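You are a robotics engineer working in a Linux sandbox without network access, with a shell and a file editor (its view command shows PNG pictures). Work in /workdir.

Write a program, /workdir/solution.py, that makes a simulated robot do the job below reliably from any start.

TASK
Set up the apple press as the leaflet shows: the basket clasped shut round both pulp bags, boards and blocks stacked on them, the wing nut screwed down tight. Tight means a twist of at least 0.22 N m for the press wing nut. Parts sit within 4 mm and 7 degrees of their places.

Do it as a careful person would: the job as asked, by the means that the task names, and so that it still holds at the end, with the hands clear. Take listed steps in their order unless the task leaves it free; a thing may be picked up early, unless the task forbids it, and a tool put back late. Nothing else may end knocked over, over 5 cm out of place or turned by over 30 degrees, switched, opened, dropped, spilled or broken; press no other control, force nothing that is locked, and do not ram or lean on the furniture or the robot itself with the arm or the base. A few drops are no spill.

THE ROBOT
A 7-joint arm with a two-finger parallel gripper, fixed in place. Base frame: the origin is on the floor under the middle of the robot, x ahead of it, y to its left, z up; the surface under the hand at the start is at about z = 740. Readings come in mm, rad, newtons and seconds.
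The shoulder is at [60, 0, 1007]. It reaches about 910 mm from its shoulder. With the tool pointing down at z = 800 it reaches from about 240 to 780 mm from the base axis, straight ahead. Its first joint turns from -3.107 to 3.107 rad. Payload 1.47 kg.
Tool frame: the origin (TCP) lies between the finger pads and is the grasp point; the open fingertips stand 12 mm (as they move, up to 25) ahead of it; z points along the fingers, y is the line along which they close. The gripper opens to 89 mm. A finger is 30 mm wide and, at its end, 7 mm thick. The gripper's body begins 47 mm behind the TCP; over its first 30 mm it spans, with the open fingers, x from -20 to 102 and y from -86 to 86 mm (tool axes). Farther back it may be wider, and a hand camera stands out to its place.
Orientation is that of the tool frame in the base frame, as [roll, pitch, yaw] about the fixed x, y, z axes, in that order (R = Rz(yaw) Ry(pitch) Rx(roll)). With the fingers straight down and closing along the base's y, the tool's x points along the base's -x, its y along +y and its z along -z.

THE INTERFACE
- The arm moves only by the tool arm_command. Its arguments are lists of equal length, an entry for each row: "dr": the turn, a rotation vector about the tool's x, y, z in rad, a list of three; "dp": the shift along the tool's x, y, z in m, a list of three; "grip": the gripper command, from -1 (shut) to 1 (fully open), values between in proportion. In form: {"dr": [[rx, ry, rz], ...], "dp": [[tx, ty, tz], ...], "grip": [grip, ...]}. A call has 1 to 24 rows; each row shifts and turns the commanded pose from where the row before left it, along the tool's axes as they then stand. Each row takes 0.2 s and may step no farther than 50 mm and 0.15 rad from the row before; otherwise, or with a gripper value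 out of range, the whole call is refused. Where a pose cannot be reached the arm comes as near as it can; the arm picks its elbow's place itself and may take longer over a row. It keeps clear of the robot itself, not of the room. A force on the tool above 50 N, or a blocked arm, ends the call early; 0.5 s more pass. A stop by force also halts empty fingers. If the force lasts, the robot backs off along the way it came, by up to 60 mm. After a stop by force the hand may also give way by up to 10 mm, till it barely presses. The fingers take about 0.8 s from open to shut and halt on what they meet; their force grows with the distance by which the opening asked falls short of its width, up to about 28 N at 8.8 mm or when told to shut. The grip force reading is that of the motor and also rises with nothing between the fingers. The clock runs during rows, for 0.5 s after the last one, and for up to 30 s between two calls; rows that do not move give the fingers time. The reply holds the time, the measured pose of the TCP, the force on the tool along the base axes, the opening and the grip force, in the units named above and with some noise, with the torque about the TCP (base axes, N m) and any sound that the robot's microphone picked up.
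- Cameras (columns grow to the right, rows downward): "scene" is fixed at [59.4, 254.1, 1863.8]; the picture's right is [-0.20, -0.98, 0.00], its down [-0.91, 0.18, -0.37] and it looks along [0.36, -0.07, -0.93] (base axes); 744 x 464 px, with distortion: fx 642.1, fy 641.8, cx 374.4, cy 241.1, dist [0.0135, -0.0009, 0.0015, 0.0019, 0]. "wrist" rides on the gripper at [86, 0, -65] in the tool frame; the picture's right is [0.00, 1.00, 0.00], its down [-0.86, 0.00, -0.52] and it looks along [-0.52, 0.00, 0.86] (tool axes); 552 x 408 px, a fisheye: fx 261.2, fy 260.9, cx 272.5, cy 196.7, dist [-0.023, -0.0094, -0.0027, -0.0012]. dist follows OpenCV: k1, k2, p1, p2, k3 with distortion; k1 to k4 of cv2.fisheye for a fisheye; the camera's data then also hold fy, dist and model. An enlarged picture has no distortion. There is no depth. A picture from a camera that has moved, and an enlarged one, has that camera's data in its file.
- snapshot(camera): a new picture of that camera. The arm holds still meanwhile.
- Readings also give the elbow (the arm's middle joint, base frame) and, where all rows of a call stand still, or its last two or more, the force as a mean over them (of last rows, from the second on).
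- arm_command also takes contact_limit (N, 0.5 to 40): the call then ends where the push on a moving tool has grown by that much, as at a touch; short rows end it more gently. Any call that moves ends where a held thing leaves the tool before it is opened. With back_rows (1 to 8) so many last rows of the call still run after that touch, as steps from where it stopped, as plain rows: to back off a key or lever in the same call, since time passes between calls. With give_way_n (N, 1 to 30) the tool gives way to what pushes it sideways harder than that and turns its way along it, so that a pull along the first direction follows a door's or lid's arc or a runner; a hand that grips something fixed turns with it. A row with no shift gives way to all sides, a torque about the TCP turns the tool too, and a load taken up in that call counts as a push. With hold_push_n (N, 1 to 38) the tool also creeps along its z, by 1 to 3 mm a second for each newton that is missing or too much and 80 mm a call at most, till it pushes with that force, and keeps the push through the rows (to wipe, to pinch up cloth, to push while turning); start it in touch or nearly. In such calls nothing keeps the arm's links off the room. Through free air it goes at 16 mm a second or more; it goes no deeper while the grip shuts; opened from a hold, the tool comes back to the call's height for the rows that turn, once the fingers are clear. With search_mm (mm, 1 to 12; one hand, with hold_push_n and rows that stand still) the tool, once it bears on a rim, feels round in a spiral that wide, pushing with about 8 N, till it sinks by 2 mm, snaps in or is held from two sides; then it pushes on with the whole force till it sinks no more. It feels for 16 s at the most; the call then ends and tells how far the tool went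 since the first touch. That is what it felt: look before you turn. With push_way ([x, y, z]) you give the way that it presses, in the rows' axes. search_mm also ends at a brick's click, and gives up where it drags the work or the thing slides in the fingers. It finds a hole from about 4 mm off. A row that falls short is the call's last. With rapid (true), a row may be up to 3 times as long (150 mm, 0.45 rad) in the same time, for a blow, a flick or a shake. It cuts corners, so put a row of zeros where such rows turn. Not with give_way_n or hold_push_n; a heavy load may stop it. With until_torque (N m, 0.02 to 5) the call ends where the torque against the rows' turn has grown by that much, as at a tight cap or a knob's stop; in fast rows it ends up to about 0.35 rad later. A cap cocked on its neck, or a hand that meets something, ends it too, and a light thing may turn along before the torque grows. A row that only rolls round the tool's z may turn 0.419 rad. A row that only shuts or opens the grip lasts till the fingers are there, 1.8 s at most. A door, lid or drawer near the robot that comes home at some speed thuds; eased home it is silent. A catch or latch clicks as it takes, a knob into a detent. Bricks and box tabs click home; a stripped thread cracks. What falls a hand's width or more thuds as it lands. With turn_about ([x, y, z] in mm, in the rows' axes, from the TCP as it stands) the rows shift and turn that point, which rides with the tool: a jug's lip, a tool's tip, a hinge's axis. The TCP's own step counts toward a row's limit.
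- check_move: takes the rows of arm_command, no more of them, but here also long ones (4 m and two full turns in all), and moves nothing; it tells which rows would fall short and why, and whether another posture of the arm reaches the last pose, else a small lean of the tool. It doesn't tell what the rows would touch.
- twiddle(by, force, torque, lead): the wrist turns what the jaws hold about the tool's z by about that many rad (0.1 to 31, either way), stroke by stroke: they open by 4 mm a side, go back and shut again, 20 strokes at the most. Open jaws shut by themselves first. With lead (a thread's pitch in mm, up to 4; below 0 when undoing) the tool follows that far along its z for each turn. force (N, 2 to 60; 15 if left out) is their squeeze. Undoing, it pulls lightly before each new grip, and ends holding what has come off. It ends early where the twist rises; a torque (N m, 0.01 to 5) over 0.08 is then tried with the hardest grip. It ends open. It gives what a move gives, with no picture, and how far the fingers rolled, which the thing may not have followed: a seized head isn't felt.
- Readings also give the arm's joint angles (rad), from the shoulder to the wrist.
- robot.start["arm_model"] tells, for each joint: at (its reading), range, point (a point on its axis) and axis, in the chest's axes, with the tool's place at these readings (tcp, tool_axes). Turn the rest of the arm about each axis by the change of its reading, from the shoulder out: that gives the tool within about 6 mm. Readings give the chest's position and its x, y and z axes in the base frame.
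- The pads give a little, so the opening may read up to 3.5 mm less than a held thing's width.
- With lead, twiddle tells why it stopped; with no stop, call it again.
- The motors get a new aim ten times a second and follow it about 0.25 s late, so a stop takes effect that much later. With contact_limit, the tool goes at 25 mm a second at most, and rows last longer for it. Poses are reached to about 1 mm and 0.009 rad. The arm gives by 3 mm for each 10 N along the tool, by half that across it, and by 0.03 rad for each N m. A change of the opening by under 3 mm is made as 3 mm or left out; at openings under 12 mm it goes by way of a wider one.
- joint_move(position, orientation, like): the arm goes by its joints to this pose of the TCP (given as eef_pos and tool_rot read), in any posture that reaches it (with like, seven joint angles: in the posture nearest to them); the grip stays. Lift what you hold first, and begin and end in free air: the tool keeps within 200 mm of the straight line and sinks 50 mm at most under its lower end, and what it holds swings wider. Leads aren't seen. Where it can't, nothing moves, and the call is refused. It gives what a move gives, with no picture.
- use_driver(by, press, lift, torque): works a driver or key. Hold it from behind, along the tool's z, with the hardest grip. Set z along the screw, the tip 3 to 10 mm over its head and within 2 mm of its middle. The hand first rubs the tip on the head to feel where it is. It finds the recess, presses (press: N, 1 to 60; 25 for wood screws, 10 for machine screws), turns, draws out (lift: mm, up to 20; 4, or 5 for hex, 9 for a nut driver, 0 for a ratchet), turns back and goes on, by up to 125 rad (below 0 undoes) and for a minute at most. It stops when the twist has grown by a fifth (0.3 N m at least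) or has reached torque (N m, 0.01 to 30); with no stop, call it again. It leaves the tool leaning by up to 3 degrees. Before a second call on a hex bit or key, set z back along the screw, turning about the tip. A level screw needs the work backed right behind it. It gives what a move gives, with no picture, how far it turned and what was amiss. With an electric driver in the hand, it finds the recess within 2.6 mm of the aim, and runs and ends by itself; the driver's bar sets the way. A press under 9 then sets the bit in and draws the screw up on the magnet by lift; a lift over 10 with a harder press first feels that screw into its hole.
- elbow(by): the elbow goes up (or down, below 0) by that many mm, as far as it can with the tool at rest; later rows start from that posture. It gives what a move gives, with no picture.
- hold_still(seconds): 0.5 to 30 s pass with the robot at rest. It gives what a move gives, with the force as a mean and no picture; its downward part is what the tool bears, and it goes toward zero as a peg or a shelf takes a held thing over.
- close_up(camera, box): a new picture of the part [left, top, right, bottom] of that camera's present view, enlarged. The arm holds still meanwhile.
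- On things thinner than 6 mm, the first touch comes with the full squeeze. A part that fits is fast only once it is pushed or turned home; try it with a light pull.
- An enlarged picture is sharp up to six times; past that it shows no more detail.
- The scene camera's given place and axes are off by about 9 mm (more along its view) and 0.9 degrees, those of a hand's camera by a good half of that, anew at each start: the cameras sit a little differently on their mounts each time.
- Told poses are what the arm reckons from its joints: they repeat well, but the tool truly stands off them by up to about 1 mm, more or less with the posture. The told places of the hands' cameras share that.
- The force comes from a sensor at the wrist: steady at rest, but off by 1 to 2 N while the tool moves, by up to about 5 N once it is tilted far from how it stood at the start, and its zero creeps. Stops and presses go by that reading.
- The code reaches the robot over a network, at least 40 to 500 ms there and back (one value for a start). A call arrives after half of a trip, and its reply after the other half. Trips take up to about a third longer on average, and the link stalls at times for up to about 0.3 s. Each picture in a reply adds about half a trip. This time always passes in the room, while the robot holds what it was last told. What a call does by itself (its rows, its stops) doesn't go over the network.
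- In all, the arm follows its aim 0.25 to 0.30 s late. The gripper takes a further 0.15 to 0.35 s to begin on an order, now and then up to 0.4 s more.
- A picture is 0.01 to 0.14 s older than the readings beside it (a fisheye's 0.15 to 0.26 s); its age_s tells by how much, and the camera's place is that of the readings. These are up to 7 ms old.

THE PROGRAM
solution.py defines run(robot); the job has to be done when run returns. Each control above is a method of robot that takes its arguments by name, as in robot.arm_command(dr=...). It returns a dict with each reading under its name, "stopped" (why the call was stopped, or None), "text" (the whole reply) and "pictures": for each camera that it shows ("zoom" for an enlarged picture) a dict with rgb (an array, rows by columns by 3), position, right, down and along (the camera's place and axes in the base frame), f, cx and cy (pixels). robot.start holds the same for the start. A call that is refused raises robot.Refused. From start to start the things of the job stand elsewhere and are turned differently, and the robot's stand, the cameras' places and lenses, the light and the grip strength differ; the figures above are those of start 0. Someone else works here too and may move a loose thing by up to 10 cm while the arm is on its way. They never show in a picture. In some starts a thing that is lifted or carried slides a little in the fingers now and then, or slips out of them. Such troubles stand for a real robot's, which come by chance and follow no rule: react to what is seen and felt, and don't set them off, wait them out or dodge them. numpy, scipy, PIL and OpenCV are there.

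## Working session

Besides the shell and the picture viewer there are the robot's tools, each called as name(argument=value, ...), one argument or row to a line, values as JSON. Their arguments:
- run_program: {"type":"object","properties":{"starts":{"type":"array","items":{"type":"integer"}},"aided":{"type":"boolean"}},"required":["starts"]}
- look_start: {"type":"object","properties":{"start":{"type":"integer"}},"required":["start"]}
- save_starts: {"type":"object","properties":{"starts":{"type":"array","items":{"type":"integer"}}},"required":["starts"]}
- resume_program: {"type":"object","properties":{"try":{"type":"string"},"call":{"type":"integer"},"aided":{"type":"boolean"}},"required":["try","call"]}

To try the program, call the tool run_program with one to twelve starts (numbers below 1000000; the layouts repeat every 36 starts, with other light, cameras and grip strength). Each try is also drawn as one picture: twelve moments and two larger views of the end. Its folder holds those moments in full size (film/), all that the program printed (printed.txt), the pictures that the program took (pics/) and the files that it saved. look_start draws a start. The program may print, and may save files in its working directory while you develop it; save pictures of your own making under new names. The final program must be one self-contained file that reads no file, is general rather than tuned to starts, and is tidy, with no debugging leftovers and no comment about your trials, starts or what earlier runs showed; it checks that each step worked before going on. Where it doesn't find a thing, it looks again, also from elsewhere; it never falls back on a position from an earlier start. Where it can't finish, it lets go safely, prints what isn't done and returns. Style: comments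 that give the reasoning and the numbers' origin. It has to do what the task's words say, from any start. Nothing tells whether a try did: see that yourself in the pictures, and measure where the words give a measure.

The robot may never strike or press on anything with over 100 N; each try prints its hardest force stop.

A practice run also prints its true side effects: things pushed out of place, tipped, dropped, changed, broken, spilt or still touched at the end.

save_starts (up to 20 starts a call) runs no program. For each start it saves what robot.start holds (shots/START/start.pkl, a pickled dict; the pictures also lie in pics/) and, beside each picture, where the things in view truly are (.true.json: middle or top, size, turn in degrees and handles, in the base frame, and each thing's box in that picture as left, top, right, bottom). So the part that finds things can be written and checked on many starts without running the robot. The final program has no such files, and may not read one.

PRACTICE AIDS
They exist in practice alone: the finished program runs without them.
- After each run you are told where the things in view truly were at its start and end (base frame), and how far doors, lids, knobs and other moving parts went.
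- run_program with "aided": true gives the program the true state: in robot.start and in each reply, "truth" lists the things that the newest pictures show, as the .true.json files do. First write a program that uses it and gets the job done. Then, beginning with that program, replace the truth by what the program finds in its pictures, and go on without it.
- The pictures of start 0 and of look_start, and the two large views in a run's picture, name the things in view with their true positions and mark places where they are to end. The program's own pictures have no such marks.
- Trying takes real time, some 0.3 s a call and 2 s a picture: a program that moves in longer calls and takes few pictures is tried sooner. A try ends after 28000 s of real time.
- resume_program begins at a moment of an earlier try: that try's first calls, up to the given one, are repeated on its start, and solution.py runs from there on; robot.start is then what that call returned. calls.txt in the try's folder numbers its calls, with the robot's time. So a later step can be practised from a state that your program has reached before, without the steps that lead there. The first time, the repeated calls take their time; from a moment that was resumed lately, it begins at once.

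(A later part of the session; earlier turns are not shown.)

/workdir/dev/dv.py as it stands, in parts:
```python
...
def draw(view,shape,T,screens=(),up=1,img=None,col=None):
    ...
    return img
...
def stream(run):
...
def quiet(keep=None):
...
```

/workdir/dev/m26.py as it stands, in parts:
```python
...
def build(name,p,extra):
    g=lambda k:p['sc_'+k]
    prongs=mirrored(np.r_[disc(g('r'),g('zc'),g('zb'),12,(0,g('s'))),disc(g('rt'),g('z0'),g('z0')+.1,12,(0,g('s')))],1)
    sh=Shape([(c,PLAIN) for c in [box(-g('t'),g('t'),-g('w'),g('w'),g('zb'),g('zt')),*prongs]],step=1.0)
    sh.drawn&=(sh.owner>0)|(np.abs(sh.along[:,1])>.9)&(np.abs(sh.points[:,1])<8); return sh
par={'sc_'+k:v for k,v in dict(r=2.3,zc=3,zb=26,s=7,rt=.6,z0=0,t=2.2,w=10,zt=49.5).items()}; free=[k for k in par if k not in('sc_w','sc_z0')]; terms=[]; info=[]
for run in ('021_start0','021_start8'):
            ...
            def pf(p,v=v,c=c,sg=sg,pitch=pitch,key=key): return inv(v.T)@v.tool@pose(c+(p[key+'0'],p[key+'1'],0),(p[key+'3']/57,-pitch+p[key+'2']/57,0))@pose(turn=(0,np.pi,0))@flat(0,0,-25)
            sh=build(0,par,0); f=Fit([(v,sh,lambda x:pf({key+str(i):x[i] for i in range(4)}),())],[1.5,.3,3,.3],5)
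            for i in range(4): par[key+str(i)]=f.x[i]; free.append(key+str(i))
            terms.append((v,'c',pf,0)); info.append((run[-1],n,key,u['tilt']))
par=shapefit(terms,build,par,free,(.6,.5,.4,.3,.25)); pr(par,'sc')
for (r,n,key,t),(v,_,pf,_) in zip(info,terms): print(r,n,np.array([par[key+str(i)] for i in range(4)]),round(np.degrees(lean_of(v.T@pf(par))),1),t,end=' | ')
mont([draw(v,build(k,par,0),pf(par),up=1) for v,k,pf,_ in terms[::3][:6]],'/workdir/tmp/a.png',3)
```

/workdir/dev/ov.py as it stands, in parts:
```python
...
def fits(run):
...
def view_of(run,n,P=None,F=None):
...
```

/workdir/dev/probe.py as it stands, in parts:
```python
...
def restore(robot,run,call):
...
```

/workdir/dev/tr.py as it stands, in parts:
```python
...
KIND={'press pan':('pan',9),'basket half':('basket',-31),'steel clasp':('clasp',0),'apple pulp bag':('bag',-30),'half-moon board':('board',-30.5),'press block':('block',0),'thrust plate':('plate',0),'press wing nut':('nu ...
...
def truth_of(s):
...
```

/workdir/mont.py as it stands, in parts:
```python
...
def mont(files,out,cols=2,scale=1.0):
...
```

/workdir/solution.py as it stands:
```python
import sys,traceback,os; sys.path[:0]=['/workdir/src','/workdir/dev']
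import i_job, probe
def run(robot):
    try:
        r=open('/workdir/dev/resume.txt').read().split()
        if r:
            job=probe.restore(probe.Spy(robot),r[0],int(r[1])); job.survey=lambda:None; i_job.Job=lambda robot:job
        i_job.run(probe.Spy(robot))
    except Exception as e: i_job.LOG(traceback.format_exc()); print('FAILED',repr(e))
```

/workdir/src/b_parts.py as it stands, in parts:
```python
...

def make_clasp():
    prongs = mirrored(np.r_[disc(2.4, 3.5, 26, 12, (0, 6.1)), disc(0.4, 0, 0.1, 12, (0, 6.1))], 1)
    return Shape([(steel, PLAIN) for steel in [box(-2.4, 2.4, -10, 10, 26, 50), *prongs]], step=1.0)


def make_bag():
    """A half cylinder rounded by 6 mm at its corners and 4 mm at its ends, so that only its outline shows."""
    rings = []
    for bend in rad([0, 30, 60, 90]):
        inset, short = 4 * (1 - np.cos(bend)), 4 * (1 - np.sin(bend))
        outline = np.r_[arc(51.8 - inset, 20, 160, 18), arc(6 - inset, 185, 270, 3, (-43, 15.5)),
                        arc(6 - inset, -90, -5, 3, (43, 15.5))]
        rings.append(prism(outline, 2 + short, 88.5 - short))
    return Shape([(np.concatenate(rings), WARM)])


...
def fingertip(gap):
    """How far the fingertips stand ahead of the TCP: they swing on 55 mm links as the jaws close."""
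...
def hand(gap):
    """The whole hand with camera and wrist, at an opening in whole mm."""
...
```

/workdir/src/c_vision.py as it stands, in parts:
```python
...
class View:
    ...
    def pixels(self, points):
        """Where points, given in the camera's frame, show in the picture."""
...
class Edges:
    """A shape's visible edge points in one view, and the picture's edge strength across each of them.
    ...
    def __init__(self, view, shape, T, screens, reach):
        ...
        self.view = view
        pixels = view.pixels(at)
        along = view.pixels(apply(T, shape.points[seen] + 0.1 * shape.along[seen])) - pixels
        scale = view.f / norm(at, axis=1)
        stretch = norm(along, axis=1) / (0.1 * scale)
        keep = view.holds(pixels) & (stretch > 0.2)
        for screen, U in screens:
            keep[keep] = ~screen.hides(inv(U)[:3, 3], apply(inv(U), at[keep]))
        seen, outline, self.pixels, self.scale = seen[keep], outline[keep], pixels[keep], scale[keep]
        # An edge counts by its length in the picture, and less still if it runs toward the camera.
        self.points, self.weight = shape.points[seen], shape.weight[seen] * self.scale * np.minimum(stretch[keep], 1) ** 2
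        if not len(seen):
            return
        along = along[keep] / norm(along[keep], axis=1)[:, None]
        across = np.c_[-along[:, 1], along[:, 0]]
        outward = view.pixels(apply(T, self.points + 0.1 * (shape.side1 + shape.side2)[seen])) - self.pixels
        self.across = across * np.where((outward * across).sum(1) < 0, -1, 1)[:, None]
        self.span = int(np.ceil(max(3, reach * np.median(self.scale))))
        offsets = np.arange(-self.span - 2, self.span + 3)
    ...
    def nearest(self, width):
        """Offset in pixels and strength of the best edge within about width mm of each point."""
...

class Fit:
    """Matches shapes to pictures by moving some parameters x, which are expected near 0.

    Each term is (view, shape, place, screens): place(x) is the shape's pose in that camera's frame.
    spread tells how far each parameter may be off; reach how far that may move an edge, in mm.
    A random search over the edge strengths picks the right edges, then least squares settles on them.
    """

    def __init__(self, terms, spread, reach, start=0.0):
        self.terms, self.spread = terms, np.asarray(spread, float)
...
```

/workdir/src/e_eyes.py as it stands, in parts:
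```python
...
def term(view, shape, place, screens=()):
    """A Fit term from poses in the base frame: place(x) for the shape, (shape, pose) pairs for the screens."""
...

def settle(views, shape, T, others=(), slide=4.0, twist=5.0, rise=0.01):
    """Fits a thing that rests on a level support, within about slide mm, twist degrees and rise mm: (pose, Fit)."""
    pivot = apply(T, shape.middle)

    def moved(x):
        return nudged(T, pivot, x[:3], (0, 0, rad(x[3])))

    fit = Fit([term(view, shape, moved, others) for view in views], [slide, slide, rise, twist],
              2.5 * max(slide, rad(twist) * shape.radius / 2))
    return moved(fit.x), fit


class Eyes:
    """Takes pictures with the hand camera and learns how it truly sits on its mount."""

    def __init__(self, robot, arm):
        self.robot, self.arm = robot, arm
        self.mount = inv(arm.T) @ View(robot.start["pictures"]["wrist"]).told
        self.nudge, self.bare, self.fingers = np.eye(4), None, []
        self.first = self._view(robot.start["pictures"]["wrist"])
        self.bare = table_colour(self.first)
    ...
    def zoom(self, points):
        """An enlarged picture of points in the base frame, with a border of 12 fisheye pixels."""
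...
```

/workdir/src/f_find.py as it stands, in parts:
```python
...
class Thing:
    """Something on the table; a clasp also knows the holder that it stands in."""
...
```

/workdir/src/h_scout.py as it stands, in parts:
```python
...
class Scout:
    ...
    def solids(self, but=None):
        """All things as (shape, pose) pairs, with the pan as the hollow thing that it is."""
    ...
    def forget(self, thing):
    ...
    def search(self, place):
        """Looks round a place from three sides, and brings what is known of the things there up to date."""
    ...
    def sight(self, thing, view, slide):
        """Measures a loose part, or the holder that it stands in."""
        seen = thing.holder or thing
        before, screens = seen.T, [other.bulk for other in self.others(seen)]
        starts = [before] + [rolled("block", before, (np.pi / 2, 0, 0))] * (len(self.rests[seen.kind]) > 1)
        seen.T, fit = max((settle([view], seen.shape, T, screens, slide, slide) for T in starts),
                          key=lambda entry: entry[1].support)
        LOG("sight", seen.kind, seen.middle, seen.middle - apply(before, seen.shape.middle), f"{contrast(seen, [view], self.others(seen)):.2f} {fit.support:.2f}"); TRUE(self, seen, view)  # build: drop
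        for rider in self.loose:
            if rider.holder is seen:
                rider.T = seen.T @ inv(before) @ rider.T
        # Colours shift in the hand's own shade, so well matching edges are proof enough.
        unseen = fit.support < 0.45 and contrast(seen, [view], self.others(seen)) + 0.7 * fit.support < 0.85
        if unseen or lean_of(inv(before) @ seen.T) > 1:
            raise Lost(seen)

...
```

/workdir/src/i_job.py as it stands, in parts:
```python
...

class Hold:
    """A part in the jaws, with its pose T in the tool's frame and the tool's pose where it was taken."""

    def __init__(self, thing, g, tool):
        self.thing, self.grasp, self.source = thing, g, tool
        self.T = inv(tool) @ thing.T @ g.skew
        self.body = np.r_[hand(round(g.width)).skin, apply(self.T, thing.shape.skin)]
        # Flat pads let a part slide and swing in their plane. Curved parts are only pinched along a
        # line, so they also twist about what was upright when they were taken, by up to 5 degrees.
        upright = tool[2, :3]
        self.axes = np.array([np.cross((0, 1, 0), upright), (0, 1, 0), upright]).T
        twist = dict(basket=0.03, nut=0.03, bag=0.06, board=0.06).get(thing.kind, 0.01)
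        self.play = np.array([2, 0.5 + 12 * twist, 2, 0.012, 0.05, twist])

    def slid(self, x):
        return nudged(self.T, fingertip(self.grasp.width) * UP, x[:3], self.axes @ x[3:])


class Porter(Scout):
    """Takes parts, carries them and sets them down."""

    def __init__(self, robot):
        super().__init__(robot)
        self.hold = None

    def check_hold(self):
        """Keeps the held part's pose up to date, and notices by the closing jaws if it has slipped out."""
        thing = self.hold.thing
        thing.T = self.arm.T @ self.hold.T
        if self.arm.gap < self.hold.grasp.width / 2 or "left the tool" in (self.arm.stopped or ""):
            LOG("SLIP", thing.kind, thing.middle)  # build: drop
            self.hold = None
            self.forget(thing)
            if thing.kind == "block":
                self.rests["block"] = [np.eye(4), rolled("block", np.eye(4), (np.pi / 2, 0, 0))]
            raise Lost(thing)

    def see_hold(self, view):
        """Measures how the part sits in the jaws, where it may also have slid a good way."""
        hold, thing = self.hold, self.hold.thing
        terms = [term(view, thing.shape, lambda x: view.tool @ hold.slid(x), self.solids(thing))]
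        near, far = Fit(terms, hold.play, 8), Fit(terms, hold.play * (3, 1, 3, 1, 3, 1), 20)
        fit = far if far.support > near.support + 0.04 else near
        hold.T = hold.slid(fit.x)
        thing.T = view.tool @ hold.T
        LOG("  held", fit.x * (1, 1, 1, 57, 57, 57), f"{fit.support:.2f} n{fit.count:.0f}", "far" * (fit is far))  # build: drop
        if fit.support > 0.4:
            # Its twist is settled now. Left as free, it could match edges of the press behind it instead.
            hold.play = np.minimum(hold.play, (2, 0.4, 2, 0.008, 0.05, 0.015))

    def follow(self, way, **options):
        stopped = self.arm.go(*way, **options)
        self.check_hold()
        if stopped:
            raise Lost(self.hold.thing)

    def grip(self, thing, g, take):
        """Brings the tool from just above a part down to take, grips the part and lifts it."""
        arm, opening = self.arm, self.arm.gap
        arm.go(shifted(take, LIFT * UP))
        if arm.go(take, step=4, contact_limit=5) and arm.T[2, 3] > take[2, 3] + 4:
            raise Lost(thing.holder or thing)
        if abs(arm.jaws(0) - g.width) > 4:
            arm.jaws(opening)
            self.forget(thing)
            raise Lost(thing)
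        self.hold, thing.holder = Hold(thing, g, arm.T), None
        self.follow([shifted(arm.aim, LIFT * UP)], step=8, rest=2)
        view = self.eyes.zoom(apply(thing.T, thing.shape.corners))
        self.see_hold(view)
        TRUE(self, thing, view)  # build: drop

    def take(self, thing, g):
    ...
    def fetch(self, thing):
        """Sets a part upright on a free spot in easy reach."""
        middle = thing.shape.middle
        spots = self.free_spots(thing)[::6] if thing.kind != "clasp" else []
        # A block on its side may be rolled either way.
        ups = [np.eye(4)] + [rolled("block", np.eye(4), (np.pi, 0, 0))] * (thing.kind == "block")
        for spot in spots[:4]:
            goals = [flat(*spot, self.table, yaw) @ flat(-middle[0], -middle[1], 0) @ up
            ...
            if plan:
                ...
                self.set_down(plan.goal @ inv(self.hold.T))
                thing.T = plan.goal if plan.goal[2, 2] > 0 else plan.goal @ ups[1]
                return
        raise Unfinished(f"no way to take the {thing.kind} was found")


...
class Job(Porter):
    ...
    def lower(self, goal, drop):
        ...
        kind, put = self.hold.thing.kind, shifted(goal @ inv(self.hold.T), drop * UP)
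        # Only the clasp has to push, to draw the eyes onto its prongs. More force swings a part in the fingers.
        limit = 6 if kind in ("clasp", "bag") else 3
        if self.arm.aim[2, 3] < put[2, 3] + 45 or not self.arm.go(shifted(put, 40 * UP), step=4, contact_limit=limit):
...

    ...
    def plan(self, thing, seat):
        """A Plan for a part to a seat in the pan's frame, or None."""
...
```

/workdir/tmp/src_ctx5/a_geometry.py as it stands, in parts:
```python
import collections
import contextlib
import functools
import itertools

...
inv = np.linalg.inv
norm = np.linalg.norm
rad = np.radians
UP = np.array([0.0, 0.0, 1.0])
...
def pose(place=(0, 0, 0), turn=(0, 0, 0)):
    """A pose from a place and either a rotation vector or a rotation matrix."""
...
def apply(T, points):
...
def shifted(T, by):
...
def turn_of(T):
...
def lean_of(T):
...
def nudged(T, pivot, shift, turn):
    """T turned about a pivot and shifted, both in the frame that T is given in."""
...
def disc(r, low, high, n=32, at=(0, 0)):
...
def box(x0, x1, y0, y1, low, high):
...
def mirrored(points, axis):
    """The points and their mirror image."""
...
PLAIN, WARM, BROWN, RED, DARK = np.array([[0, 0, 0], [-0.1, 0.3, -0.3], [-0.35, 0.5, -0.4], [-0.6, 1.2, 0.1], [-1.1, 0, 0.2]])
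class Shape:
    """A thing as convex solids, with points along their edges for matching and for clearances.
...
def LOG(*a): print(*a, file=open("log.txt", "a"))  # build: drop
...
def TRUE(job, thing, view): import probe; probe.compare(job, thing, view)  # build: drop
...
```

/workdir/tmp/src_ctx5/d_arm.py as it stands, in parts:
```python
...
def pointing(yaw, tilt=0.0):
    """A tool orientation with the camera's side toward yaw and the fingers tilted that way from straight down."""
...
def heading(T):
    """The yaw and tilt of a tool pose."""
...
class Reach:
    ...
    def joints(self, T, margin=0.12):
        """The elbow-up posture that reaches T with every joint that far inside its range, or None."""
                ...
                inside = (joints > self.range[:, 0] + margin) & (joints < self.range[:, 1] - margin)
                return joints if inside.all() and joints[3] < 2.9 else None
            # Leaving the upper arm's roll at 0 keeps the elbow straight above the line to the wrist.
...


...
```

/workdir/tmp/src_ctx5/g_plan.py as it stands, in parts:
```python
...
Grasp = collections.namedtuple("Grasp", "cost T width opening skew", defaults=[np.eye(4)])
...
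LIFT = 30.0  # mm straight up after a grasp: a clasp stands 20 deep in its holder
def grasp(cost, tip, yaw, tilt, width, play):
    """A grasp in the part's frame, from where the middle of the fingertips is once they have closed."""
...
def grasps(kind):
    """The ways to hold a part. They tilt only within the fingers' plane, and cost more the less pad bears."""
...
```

View /workdir/tmp/a.png

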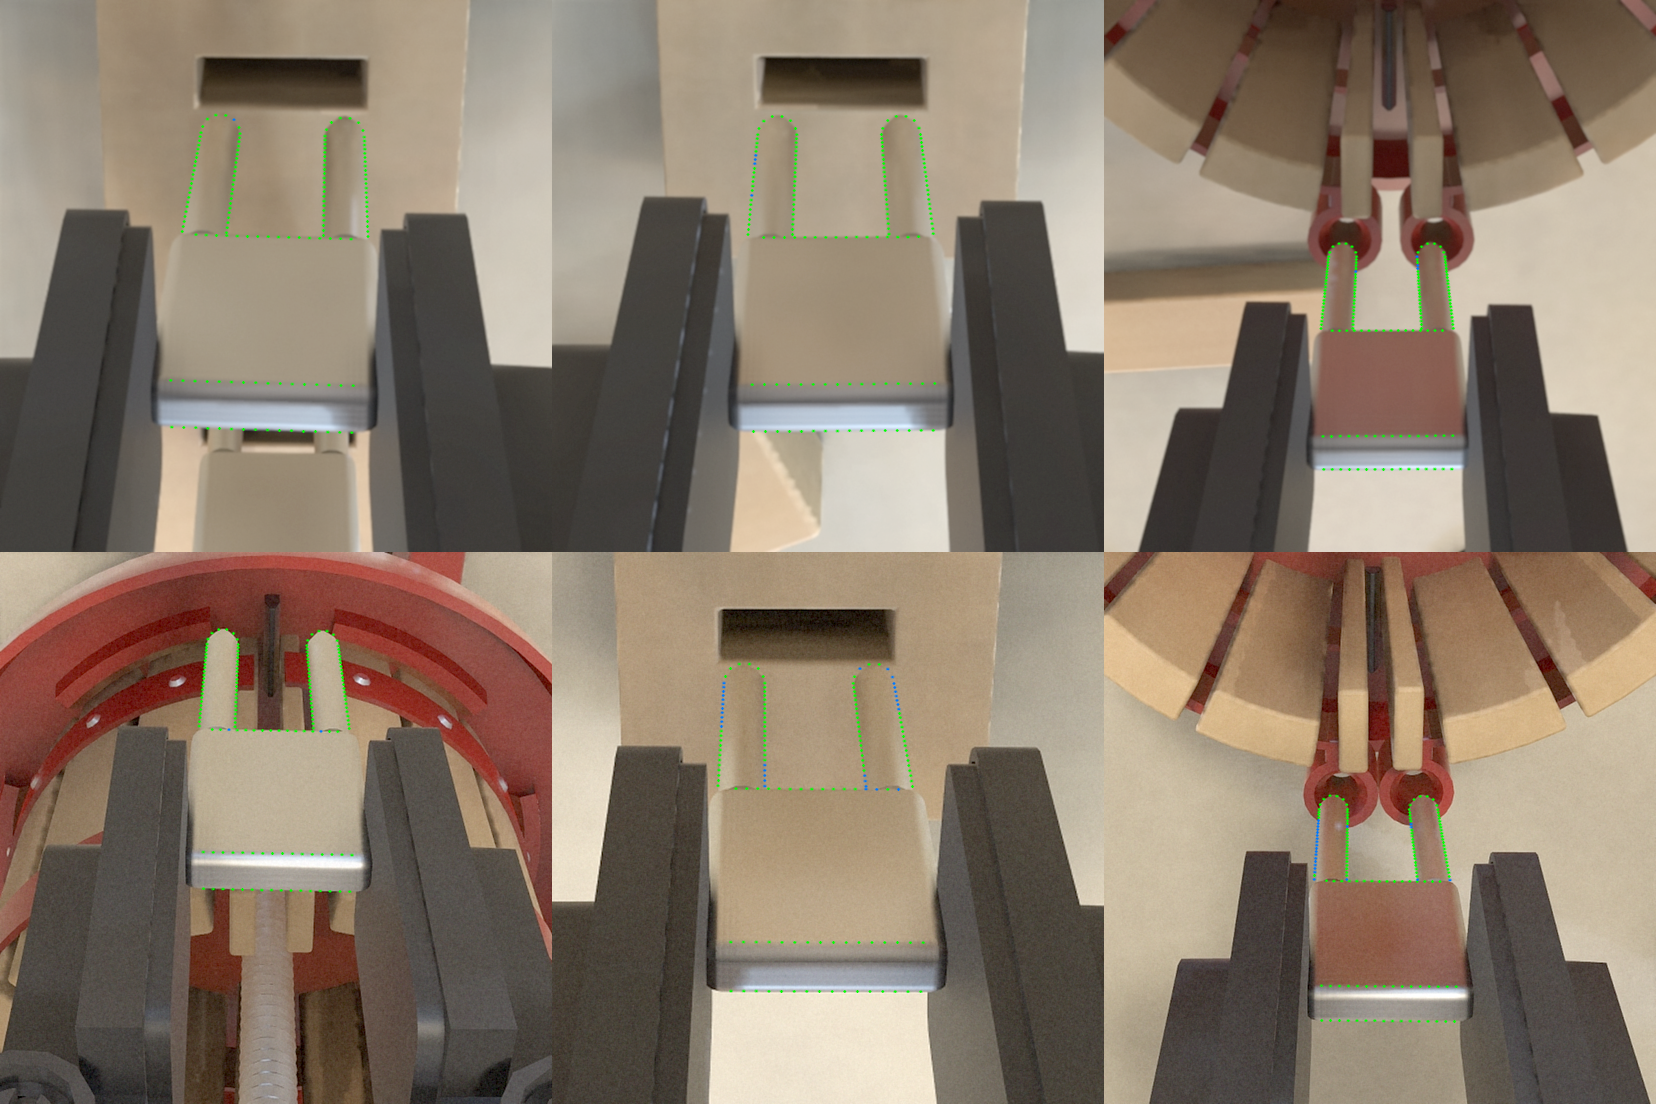

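```bash
cd /workdir/dev; export OMP_NUM_THREADS=1 OPENBLAS_NUM_THREADS=1; python - <<'E'
s=open('m26.py').read()
s=s.replace("            terms.append","""            W=v.T@pf(par); sl=np.degrees(np.arcsin(W[:3,2]@np.cross(v.tool[:3,1],UP))); W2=v.T@pf({**par,key+'2':par[key+'2']+1}); d=np.degrees(np.arcsin(W2[:3,2]@np.cross(v.tool[:3,1],UP)))-sl
            if n==35 and run[-1]=='8': print('signed lean 35',sl)
            want=SG*u['tilt']*(1 if (n,run[-1])==(35,'8') else -1); par[key+'2']+=(want-sl)/d; free.remove(key+'2')
            terms.append""").replace("quiet()","quiet(); SG=float(sys.argv[1])").replace("(.6,.5,.4,.3,.25)","(1.5,1,.8,.6,.5,.4,.3,.25)").replace("zc=3,","zc=2,").replace("disc(g('r'),g('zc')","disc(g('r'),g('z0')+2").replace("('sc_w','sc_z0')","('sc_w','sc_zc','sc_rt')").replace("rt=.6","rt=1")
s=s.replace("for (r,n,key,t)","for (r,n,key,t)").replace("np.array([par[key+str(i)] for i in range(4)]),","round(par[key+'0'],1),")
s+='''
sh=build(0,par,0)
for (r,n,key,t),(v,_,pf,_) in zip(info,terms):
    T=pf(par); to=(inv(v.T)@v.tool)[:3,:3]; piv=apply(T,(0,0,40)); f=Fit([(v,sh,lambda x:nudged(T,piv,to@x[:3],to@x[3:]),())],[2,.4,2,.012,.05,.01],8); print(r,n,(f.x*(1,1,1,57,57,57))[[0,2,4]].round(1),round(f.support,2),end='|')
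'''
open('m27.py','w').write(s)
E
python m27.py 1; echo; python m27.py -1
```

```text
signed lean 35 -4.589500726394629
median miss 0.089
{'r': 2.24, 'zc': 2.0, 'zb': 23.78, 's': 7.17, 'rt': 1.0, 'z0': -5.84, 't': 0.91, 'w': 10.0, 'zt': 49.5}
0 40 0.3 3.2 3 | 0 42 0.4 4.3 4 | 0 43 0.3 5.2 5 | 0 48 0.1 3.2 3 | 0 50 0.2 3.0 3 | 0 51 -0.7 4.1 4 | 0 52 -0.8 4.0 4 | 0 53 0.1 3.0 3 | 8 35 -0.0 3.2 3 | 8 37 0.7 2.0 2 | 8 38 0.9 2.0 2 | 8 39 0.1 3.0 3 | 8 44 -0.0 3.0 3 | 8 46 0.3 3.1 3 | 8 47 0.1 3.0 3 | 8 48 0.2 3.0 3 | 8 49 0.2 3.0 3 | 0 40 [ 0.1 -0.1 -0.1] 0.63|0 42 [ 0.  -0.6  1.4] 0.64|0 43 [-0.8 -0.7  4.2] 0.68|0 48 [ 0.4 -0.4 -0.3] 0.66|0 50 [ 0.7 -0.9  0. ] 0.67|0 51 [ 0.6 -0.3  1.8] 0.67|0 52 [ 1.  -0.6  1.9] 0.67|0 53 [ 0.4 -0.5  0.4] 0.67|8 35 [ 0.5  3.9 -4.6] 0.4|8 37 [-0.2 -0.  -1.4] 0.56|8 38 [-0.3  0.1 -1.5] 0.56|8 39 [-0.   0.1 -0.1] 0.56|8 44 [-1.8  0.3  5.7] 0.46|8 46 [-0.4  0.5 -0.1] 0.62|8 47 [-0.5  0.6  0.5] 0.62|8 48 [-0.7  0.8  0.5] 0.64|8 49 [-1.   1.1  0.3] 0.64|
signed lean 35 -4.589500726394629
median miss 0.066
{'r': 2.2, 'zc': 2.0, 'zb': 24.99, 's': 7.03, 'rt': 1.0, 'z0': -0.39, 't': 1.48, 'w': 10.0, 'zt': 49.49}
0 40 0.5 3.3 3 | 0 42 0.5 4.5 4 | 0 43 0.4 5.1 5 | 0 48 0.3 3.2 3 | 0 50 0.2 3.0 3 | 0 51 0.4 4.0 4 | 0 52 0.4 4.0 4 | 0 53 0.3 3.0 3 | 8 35 0.1 3.2 3 | 8 37 0.1 2.0 2 | 8 38 0.3 2.0 2 | 8 39 0.3 3.0 3 | 8 44 0.2 3.0 3 | 8 46 0.6 3.3 3 | 8 47 0.3 3.1 3 | 8 48 0.4 3.1 3 | 8 49 0.5 3.0 3 | 0 40 [ 0.  -0.1 -0.2] 0.67|0 42 [ 0.8 -0.8 -0.9] 0.63|0 43 [ 0.3 -0.4  0.1] 0.67|0 48 [-0.5  0.5 -0.1] 0.68|0 50 [-0.1  0.7 -0.8] 0.69|0 51 [-0.6  0.7  0.2] 0.7|0 52 [-0.4  0.4  0.3] 0.7|0 53 [-0.6  0.6  0.9] 0.7|8 35 [ 1.3 -0.9 -1.8] 0.48|8 37 [ 0.4 -0.5  0.3] 0.6|8 38 [ 0.4 -0.4  0.2] 0.58|8 39 [ 0.3 -0.3 -0.4] 0.59|8 44 [-0.8  0.9  0.6] 0.51|8 46 [-0.3  0.3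 -0.5] 0.58|8 47 [-0.2  0.2  0.2] 0.59|8 48 [-0.4  0.5  0. ] 0.61|8 49 [-0.6  0.7 -0.2] 0.6|
```

```bash
cd /workdir/dev; export OMP_NUM_THREADS=1 OPENBLAS_NUM_THREADS=1; cat >> m27.py <<'E'
print()
for w in (10,9.7,9.4):
    prongs=mirrored(np.r_[disc(2.2,1.6,25,12,(0,7)),disc(1,-.4,0,12,(0,7))],1); sh=Shape([(c,PLAIN) for c in [box(-1.5,1.5,-w,w,25,49.5),*prongs]],step=1.0); X=[]
    for (v,_,pf,_) in terms:
        T=pf(par); to=(inv(v.T)@v.tool)[:3,:3]; piv=apply(T,(0,0,40)); T=nudged(T,piv,to@(.5,0,-.5),to@(0,.04,0)); f=Fit([(v,sh,lambda x:nudged(T,piv,to@x[:3],to@x[3:]),())],[2,.4,2,.012,.05,.01],8); X.append(np.r_[f.x*(1,1,1,57,57,57)+(.5,0,-.5,0,2.3,0),f.support])
    print(w,np.mean(X,0),np.std(X,0))
E
python m27.py -1 | tail -3; sed -n '/checkpoint 388/,$p' ../runs/021_start0/log.txt | cut -c1-130
```

```text
10 [ 0.1 -0.  -0.1 -0.  -0.1 -0.   0.6] [0.6 0.  0.6 0.1 0.6 0.1 0.1]
9.7 [ 0.6  0.  -0.7  0.  -0.4  0.   0.6] [0.5 0.  0.6 0.1 0.5 0.1 0.1]
9.4 [ 0.4  0.  -0.5  0.1 -0.4  0.   0.6] [1.  0.2 1.1 0.3 0.8 0.2 0.1]
checkpoint 388
== fetch nut [404.5 -17. ] cost 0.1 [0. 0. 0.] [-116.5    8. ]
    1076.8 [ 509.    93.8 1024.6] F [ 0.1 -0.2 -0.6] T [2. 7. 2.] gap 45.2 q3,7 [ 0.1 -1.6]  
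    1084.2 [365.3 -11.9 999.1] F [ 0.4  0.2 -0.3] T [-3.  9.  0.] gap 45.2 q3,7 [0.3 1. ]  
    1087.4 [315.3 -47.8 999. ] F [ 0.1  0.  -0.5] T [-1.  7.  1.] gap 45.2 q3,7 [0.2 1.8]  
  press [511.4 160.2 739. ] [ 3.6 -0.5  0.   0. ] 0.48 n94
sight nut [333.9 -13.9 750.9] [-1. -1. -0.] 0.85 0.53
    #131 err nut [-0.1 -1.9 -1.1] y0.5 lean 0.0/0
    1094.2 [ 384.   -60.8 1099.9] F [-0.2 -0.2  0.1] T [4. 2. 1.] gap 45.2 q3,7 [-0.2  0.2]  
```

```bash
cd /workdir; python - <<'E'
p='src/b_parts.py'; s=open(p).read()
a=s.index('def make_clasp():'); b=s.index('def make_bag():')
s=s[:a]+'''def make_clasp():
    """Two prongs under a head that is 5 mm thick, though its rounded edges show as if it were 3."""
    prongs = mirrored(np.r_[disc(2.2, 1.6, 25, 12, (0, 7)), disc(1, -0.4, 0, 12, (0, 7))], 1)
    return Shape([(steel, PLAIN) for steel in [box(-1.5, 1.5, -10, 10, 25, 49.5), *prongs]], step=1.0)


'''+s[b:]
open(p,'w').write(s)
E
cd dev; export OMP_NUM_THREADS=1 OPENBLAS_NUM_THREADS=1; cat > t15.py <<'E'
from dv import *
import i_job,probe
from i_job import *
quiet(print)
job=probe.restore(None,'021_start0',388); nut=[t for t in job.loose if t.kind=='nut'][0]; R=job.reach
print(R.range.T)
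for g in grasps('nut'):
    T=nut.T@g.T; print(np.degrees(heading(T)),R.joints(T),R.joints(T,-1),R.joints(shifted(T,30*UP),-1))
E
python t15.py
```

```text
[[-3.1 -2.  -3.1 -0.1 -3.1 -1.7 -3.1]
 [ 3.1  2.1  3.1  3.2  3.1  3.1  3.1]]
[63.5  0. ] None None None
[63.5  8. ] None None None
[63.5 -8. ] [ 0.  -0.1  0.   2.9 -0.3  0.5 -0.9] [ 0.  -0.1  0.   2.9 -0.3  0.5 -0.9] [ 0.  -0.3  0.   2.9 -0.2  0.6 -0.9]
[63.5 15. ] None None None
[ 63.5 -15. ] [ 0.1 -0.1  0.   2.8 -0.4  0.6 -0.7] [ 0.1 -0.1  0.   2.8 -0.4  0.6 -0.7] [ 0.1 -0.2  0.   2.8 -0.3  0.7 -0.7]
[63.5 22. ] None None None
[ 63.5 -22. ] [ 0.2 -0.   0.   2.7 -0.5  0.7 -0.5] [ 0.2 -0.   0.   2.7 -0.5  0.7 -0.5] [ 0.2 -0.1  0.   2.7 -0.4  0.8 -0.6]
[63.5 30. ] None None None
[ 63.5 -30. ] [ 0.2  0.1  0.   2.6 -0.5  0.9 -0.4] [ 0.2  0.1  0.   2.6 -0.5  0.9 -0.4] [ 0.3 -0.   0.   2.6 -0.5  1.  -0.5]
[-116.5    0. ] None None None
[-116.5    8. ] [ 0.  -0.1  0.   2.9 -0.3  0.5  2.3] [ 0.  -0.1  0.   2.9 -0.3  0.5  2.3] [ 0.  -0.3  0.   2.9 -0.2  0.6  2.2]
[-116.5   -8. ] None None None
[-116.5   15. ] [ 0.1 -0.1  0.   2.8 -0.4  0.6  2.5] [ 0.1 -0.1  0.   2.8 -0.4  0.6  2.5] [ 0.1 -0.2  0.   2.8 -0.3  0.7  2.4]
[-116.5  -15. ] None None None
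[-116.5   22. ] [ 0.2 -0.   0.   2.7 -0.5  0.7  2.6] [ 0.2 -0.   0.   2.7 -0.5  0.7  2.6] [ 0.2 -0.1  0.   2.7 -0.4  0.8  2.5]
[-116.5  -22. ] None None None
[-116.5   30. ] [ 0.2  0.1  0.   2.6 -0.5  0.9  2.7] [ 0.2  0.1  0.   2.6 -0.5  0.9  2.7] [ 0.3 -0.   0.   2.6 -0.5  1.   2.7]
[-116.5  -30. ] None None None
```

```bash
cd /workdir; python - <<'E'
p='src/d_arm.py'; s=open(p).read()
s=s.replace("return joints if inside.all() and joints[3] < 2.9 else None","return joints if inside.all() else None")
open(p,'w').write(s)
E
cd dev; export OMP_NUM_THREADS=1 OPENBLAS_NUM_THREADS=1; cat > t15.py <<'E'
from dv import *
import i_job,probe
from i_job import *
job=probe.restore(None,'021_start0',388); R=job.reach; np.set_printoptions(precision=2); print(R.range[3])
for x,z in ((240,800),(260,800),(280,800),(300,800),(300,765),(334,772),(300,1000),(250,1000)): print(x,z,R.joints(pose((x,0,z),pointing(0)),-1))
from tr import *
print(sorted(round(norm(np.array(t['centre'][:2])-(60,0))) for s in range(24) for t in truth_of(s) if t['name'] in KIND)[:12])
E
python t15.py
```

```text
[-0.05  3.16]
240 800 [ 0.   -0.88  0.    3.24  0.    0.79 -0.  ]
260 800 [ 0.   -0.72  0.    3.17  0.    0.69 -0.  ]
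280 800 [ 0.   -0.59  0.    3.11  0.    0.62 -0.  ]
300 800 [ 0.   -0.48  0.    3.04  0.    0.58 -0.  ]
300 765 [ 0.   -0.28  0.    3.06  0.    0.37 -0.  ]
334 772 [ 0.   -0.2   0.    2.94  0.    0.39 -0.  ]
300 1000 [ 0.   -0.86  0.    2.63  0.    1.37 -0.  ]
250 1000 [ 0.   -1.08  0.    2.71  0.    1.5  -0.  ]
[242, 258, 267, 271, 274, 277, 278, 278, 282, 283, 288, 294]
```

```bash
cd /workdir; python - <<'E'
p='src/a_geometry.py'; s=open(p).read()
s=s.replace("import contextlib\n","import contextlib\nimport copy\n"); open(p,'w').write(s)
p='src/c_vision.py'; s=open(p).read()
s=s.replace('''        seen, outline, self.pixels, self.scale = seen[keep], outline[keep], pixels[keep], scale[keep]
''','''        seen, outline, self.pixels, self.scale = seen[keep], outline[keep], pixels[keep], scale[keep]
        self.seen = seen
''')
s=s.replace('''class Fit:
''','''def traced(view, shape, T):
    """A copy of a lumpy shape with the very outline that an enlarged picture shows of it at T."""
    edges = Edges(view, shape, T, (), 4)
    offset, strength = edges.nearest(1.5)
    at = apply(T, edges.points)
    at[:, :2] += edges.across * (offset * at[:, 2] / view.f)[:, None]
    outline = copy.copy(shape)
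    outline.points, outline.faces, outline.owner = shape.points.copy(), [], np.full(len(shape.points), -1)
    outline.points[edges.seen] = apply(inv(T), at)
    outline.drawn = np.isin(np.arange(len(shape.points)), edges.seen[strength > 0.3])
    return outline


class Fit:
''')
s+='''

def fit_widely(terms, spread, reach, wider):
    """A Fit, or one with the spread wider by these factors where that matches clearly better."""
    near, far = Fit(terms, spread, reach), Fit(terms, np.multiply(spread, wider), 2.5 * reach)
    return far if far.support > near.support + 0.04 else near
'''
open(p,'w').write(s)

p='src/e_eyes.py'; s=open(p).read()
a=s.index("def settle("); b=s.index("class Eyes:")
s=s[:a]+'''def settle(views, shape, T, others=(), slide=4.0, twist=5.0, widely=False):
    """Fits a thing that rests on a level support, within about slide mm and twist degrees: (pose, Fit)."""
    pivot = apply(T, shape.middle)

    def moved(x):
        return nudged(T, pivot, (x[0], x[1], 0), (0, 0, rad(x[2])))

    task = ([term(view, shape, moved, others) for view in views], [slide, slide, twist],
            2.5 * max(slide, rad(twist) * shape.radius / 2))
    fit = fit_widely(*task, 3) if widely else Fit(*task)
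    return moved(fit.x), fit


'''+s[b:]
open(p,'w').write(s)

p='src/h_scout.py'; s=open(p).read()
s=s.replace("settle([view], seen.shape, T, screens, slide, slide)","settle([view], seen.shape, T, screens, slide, slide, widely=True)")
open(p,'w').write(s)

p='src/i_job.py'; s=open(p).read()
a=s.index("class Hold:"); b=s.index("class Porter")
s=s[:a]+'''class Hold:
    """A part in the jaws, with its pose T in the tool's frame and the tool's pose where it was taken."""

    def __init__(self, thing, g, tool):
        self.thing, self.grasp, self.source = thing, g, tool
        self.T, self.outline = inv(g.T), thing.shape

    @property
    def body(self):
        return np.r_[hand(round(self.grasp.width)).skin, apply(self.T, self.thing.shape.skin)]

    def see_resting(self, view, screens):
        """Measures the part before it is lifted, while only its place and turn on its support are unknown.

        A curved part is pinched along a line only, and may or may not turn to the jaws as they close.
        """
        shape, before = self.thing.shape, self.thing.T
        T, fit = max((settle([view], shape, start, screens, 2, 4) for start in (before, before @ self.grasp.skew)),
                     key=lambda entry: entry[1].support)
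        LOG("  resting", (inv(inv(self.grasp.T)) @ inv(view.tool) @ T)[:3, 3], np.degrees(turn_of(self.grasp.T @ inv(view.tool) @ T)), f"{fit.support:.2f}")  # build: drop
        self.T = inv(view.tool) @ T
        if self.thing.kind == "bag":
            self.outline = traced(view, shape, inv(view.T) @ T)

    def see(self, view, screens):
        """Measures how the part has slid or swung in the plane of the pads, which leave it no other freedom."""
        def slid(x):
            return nudged(self.T, fingertip(self.grasp.width) * UP, x[:3], x[3:])

        fit = fit_widely([term(view, self.outline, lambda x: view.tool @ slid(x), screens)],
                         [2, 0.4, 2, 0.008, 0.05, 0.015], 8, (3, 1, 3, 1, 3, 1))
        LOG("  held", fit.x * (1, 1, 1, 57, 57, 57), f"{fit.support:.2f} n{fit.count:.0f}")  # build: drop
        self.T = slid(fit.x)
        self.thing.T = view.tool @ self.T


'''+s[b:]
a=s.index("    def see_hold("); b=s.index("    def follow(")
s=s[:a]+s[b:]
s=s.replace('''        self.follow([shifted(arm.aim, LIFT * UP)], step=8, rest=2)
        view = self.eyes.zoom(apply(thing.T, thing.shape.corners))
        self.see_hold(view)
        TRUE(self, thing, view)  # build: drop
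''','''        if thing.kind != "clasp":
            view = self.eyes.zoom(apply(thing.T, thing.shape.corners))
            self.hold.see_resting(view, self.solids(thing))
            self.check_hold(); TRUE(self, thing, view)  # build: drop
        self.follow([shifted(arm.aim, LIFT * UP)], step=8)
''').replace("        self.see_hold(view)\n","        self.hold.see(view, self.solids(thing))\n")
s=s.replace('''                thing.T = plan.goal if plan.goal[2, 2] > 0 else plan.goal @ ups[1]
''','''                self.forget(thing)
                self.search(np.r_[spot, self.table + 30])
''')
s=s.replace('''        # Only the clasp has to push, to draw the eyes onto its prongs. More force swings a part in the fingers.
        limit = 6 if kind in ("clasp", "bag") else 3''','''        # Clasp, bag and plate may rub on their way in. For the rest, more force would only swing them in the fingers.
        limit = dict(clasp=6, bag=6, plate=8).get(kind, 3)''')
open(p,'w').write(s)
E
grep -n "rise" src/*.py | head -3
cd dev; export OMP_NUM_THREADS=1 OPENBLAS_NUM_THREADS=1; cat > t16.py <<'E'
from ov import *
from i_job import *
quiet(print)
run='021_start0'; P=stream(run); F=fits(run)
for s,first,later in ((57,58,(60,61)),(65,66,(68,69))):
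    v,e=view_of(run,first,P,F); th=Thing('bag',F[s]['things'][-1][1]); T0=F[first]['things'][-1][1]; th.T=shifted(th.T,(0,0,v.tool[2,3]-view_of(run,s,P,F)[0].tool[2,3]+30))
    h=Hold(th,Grasp(0,inv(th.T)@v.tool,40,50),v.tool); h.see_resting(v,[]); ims=[draw(v,h.outline,inv(v.T)@v.tool@h.T)]
    for n in later:
        v,e=view_of(run,n,P,F); h.see(v,[(SHAPE[k],T) for k,T in F[n]['things'][:-1]]); u=min([u for u in P[n]['truth'] if 'bag' in u['name']],key=lambda u:norm(u['centre']-th.middle))
        print(n,apply(th.T,(0,30,44))-u['centre'],round(np.degrees(lean_of(th.T)),1),u['tilt']); ims.append(draw(v,h.outline,inv(v.T)@th.T))
mont(ims,'/workdir/tmp/a.png',3)
E
python t16.py
```

```text
src/i_job.py:334:            # The open fingers rise over the wings, go back by half a turn and grip the hub again.
  resting [-0.1  0.1 -0. ] [-0.  -0.   0.1] 0.55
  held [ 0.3 -0.  -0.2 -0.1  0.4 -0.1] 0.67 n256
60 [-1.1  1.6 -0.4] 1.5 2
  held [ 0.   0.1  0.1 -0.2 -0.1 -0.1] 0.73 n260
61 [-0.2  1.2 -0.5] 1.7 2
  resting [-0.3 -0.3  0. ] [-0.   0.   0.3] 0.61
  held [ 0.6 -0.1  0.1 -0.3  1.2  2. ] 0.81 n335
68 [ 0.9  0.1 -2.1] 1.5 1
  held [ 0.5 -0.4 -0.  -0.2 -1.2  0.5] 0.73 n338
69 [ 0.1 -0.3 -2. ] 1.6 2
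```

View /workdir/tmp/a.png

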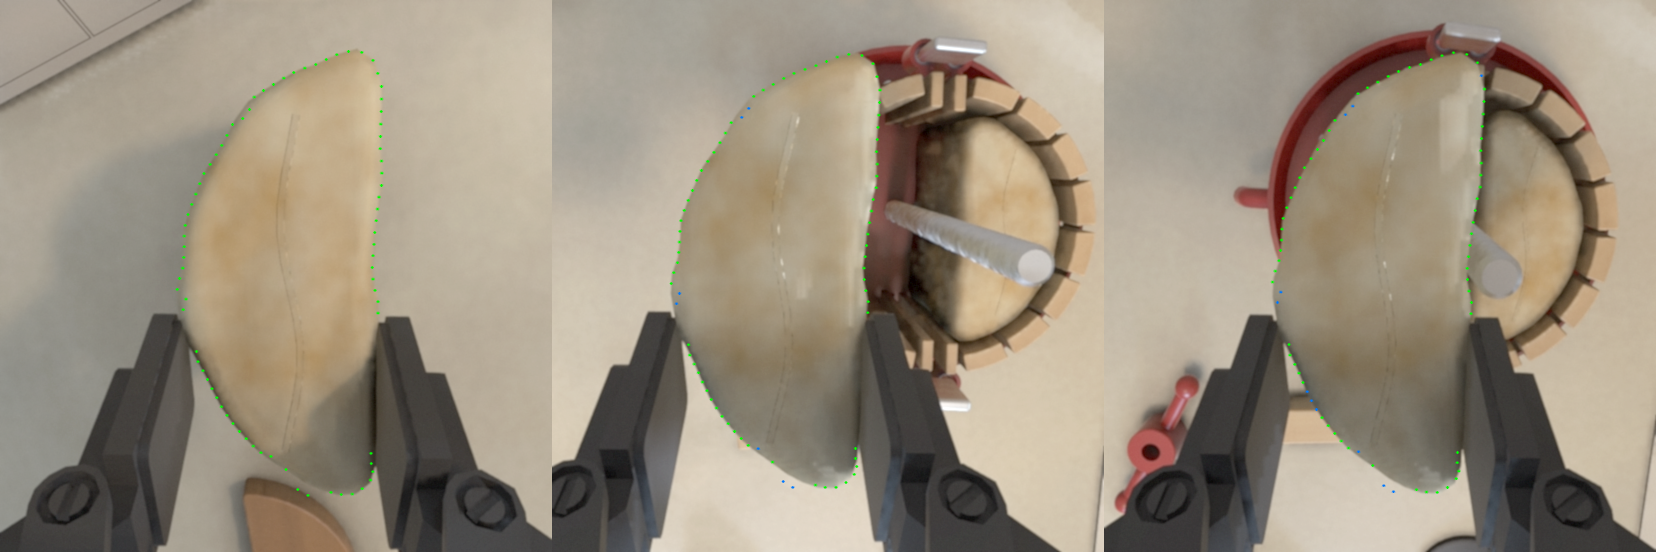

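```bash
cd /workdir; sed -n '385,392p' runs/021_start0/calls.txt | cut -c1-120; head -3 runs/021_start0/calls.txt | cut -c1-120; echo "021_start0 388" > dev/resume.txt
```

```text
385 1069.0 s arm_command
386 1069.5 s close_up
387 1072.8 s arm_command
388 1073.3 s close_up
389 1076.8 s arm_command
390 1084.2 s arm_command
391 1087.4 s arm_command
392 1087.9 s snapshot
1 2.4 s arm_command
2 2.9 s close_up
3 5.5 s arm_command
```

resume_program(
  try="021_start0",
  call=388,
  aided=true,
)

```text
start 0: the program ran to its end; ended at 1074 s after 0 calls; force stops 0; side effects: none; picture: runs/022_start0/film.png
truly, at the start (base frame, mm): press pan middle [499.0, 162.0, 847.0], turned -90.0 degrees; basket half middle [454.0, 396.0, 787.0], turned -87.0 degrees; steel clasp middle [521.0, -236.0, 769.0], turned -106.0 degrees; apple pulp bag middle [574.0, 514.0, 784.0], turned -21.0 degrees; half-moon board middle [298.0, 348.0, 747.0], turned -82.0 degrees; basket half middle [588.0, 367.0, 787.0], turned -86.0 degrees; steel clasp middle [507.0, -284.0, 769.0], turned -106.0 degrees; apple pulp bag middle [367.0, 399.0, 784.0], turned -90.0 degrees; half-moon board middle [415.0, 565.0, 747.0], turned 166.0 degrees; press block middle [409.0, -142.0, 750.0], turned 133.0 degrees; press block middle [455.0, 10.0, 750.0], turned 4.0 degrees; press block middle [385.0, -251.0, 750.0], turned -30.0 degrees; press block middle [442.0, -348.0, 750.0], turned -171.0 degrees; thrust plate middle [552.0, -118.0, 748.0], turned 98.0 degrees; press wing nut middle [334.0, -12.0, 752.0], turned 63.0 degrees
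truly, at the end (base frame, mm): press pan middle [499.0, 162.0, 847.0], turned -90.0 degrees; basket half middle [541.0, 162.0, 829.0], turned -89.0 degrees; steel clasp middle [507.0, 232.0, 863.0], turned 93.0 degrees; apple pulp bag middle [478.0, 157.0, 826.0], turned 91.0 degrees; half-moon board middle [540.0, 160.0, 877.0], turned -90.0 degrees; basket half middle [476.0, 160.0, 829.0], turned 90.0 degrees; steel clasp middle [509.0, 89.0, 863.0], turned -89.0 degrees; apple pulp bag middle [540.0, 159.0, 826.0], turned -91.0 degrees; half-moon board middle [477.0, 161.0, 877.0], turned 90.0 degrees; press block middle [508.0, 142.0, 894.0], turned -180.0 degrees; press block middle [509.0, 182.0, 894.0], turned -1.0 degrees; press block middle [487.0, 163.0, 914.0], turned 90.0 degrees; press block middle [529.0, 161.0, 914.0], turned -90.0 degrees; thrust plate middle [508.0, 162.0, 932.0], turned -172.0 degrees; press wing nut middle [334.0, -12.0, 752.0], turned 63.0 degrees; leaflet middle [771.0, -110.0, 873.0], turned 90.0 degrees
FAILED PicklingError("Can't pickle <class 'i_job.Job'>: it's not the same object as i_job.Job")
```

```bash
cd /workdir; sed -i "s/job.survey=lambda:None; i_job.Job=lambda robot:job/i_job.Job.survey=lambda s:None; i_job.Job.__init__=lambda s,robot:s.__dict__.update(job.__dict__)/" solution.py; cat solution.py | sed -n 5,8p
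```

```text
        r=open('/workdir/dev/resume.txt').read().split()
        if r:
            job=probe.restore(probe.Spy(robot),r[0],int(r[1])); i_job.Job.survey=lambda s:None; i_job.Job.__init__=lambda s,robot:s.__dict__.update(job.__dict__)
        i_job.run(probe.Spy(robot))
```

resume_program(
  try="021_start0",
  call=388,
  aided=true,
)

```text
start 0: the program ran to its end; ended at 1350 s after 101 calls; force stops 0; side effects: none; picture: runs/023_start0/film.png
truly, at the start (base frame, mm): press pan middle [499.0, 162.0, 847.0], turned -90.0 degrees; basket half middle [454.0, 396.0, 787.0], turned -87.0 degrees; steel clasp middle [521.0, -236.0, 769.0], turned -106.0 degrees; apple pulp bag middle [574.0, 514.0, 784.0], turned -21.0 degrees; half-moon board middle [298.0, 348.0, 747.0], turned -82.0 degrees; basket half middle [588.0, 367.0, 787.0], turned -86.0 degrees; steel clasp middle [507.0, -284.0, 769.0], turned -106.0 degrees; apple pulp bag middle [367.0, 399.0, 784.0], turned -90.0 degrees; half-moon board middle [415.0, 565.0, 747.0], turned 166.0 degrees; press block middle [409.0, -142.0, 750.0], turned 133.0 degrees; press block middle [455.0, 10.0, 750.0], turned 4.0 degrees; press block middle [385.0, -251.0, 750.0], turned -30.0 degrees; press block middle [442.0, -348.0, 750.0], turned -171.0 degrees; thrust plate middle [552.0, -118.0, 748.0], turned 98.0 degrees; press wing nut middle [334.0, -12.0, 752.0], turned 63.0 degrees
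truly, at the end (base frame, mm): press pan middle [499.0, 161.0, 847.0], turned -90.0 degrees; basket half middle [540.0, 162.0, 829.0], turned -89.0 degrees; steel clasp middle [507.0, 232.0, 863.0], turned 93.0 degrees; apple pulp bag middle [478.0, 157.0, 826.0], turned 91.0 degrees; half-moon board middle [539.0, 160.0, 877.0], turned -90.0 degrees; basket half middle [476.0, 160.0, 829.0], turned 90.0 degrees; steel clasp middle [509.0, 89.0, 863.0], turned -89.0 degrees; apple pulp bag middle [540.0, 159.0, 826.0], turned -91.0 degrees; half-moon board middle [477.0, 161.0, 877.0], turned 90.0 degrees; press block middle [507.0, 142.0, 894.0], turned 180.0 degrees; press block middle [508.0, 182.0, 894.0], turned -2.0 degrees; press block middle [486.0, 163.0, 914.0], turned 88.0 degrees; press block middle [528.0, 160.0, 914.0], turned -92.0 degrees; thrust plate middle [507.0, 162.0, 932.0], turned -175.0 degrees; press wing nut middle [508.0, 162.0, 952.0], turned 71.0 degrees
```

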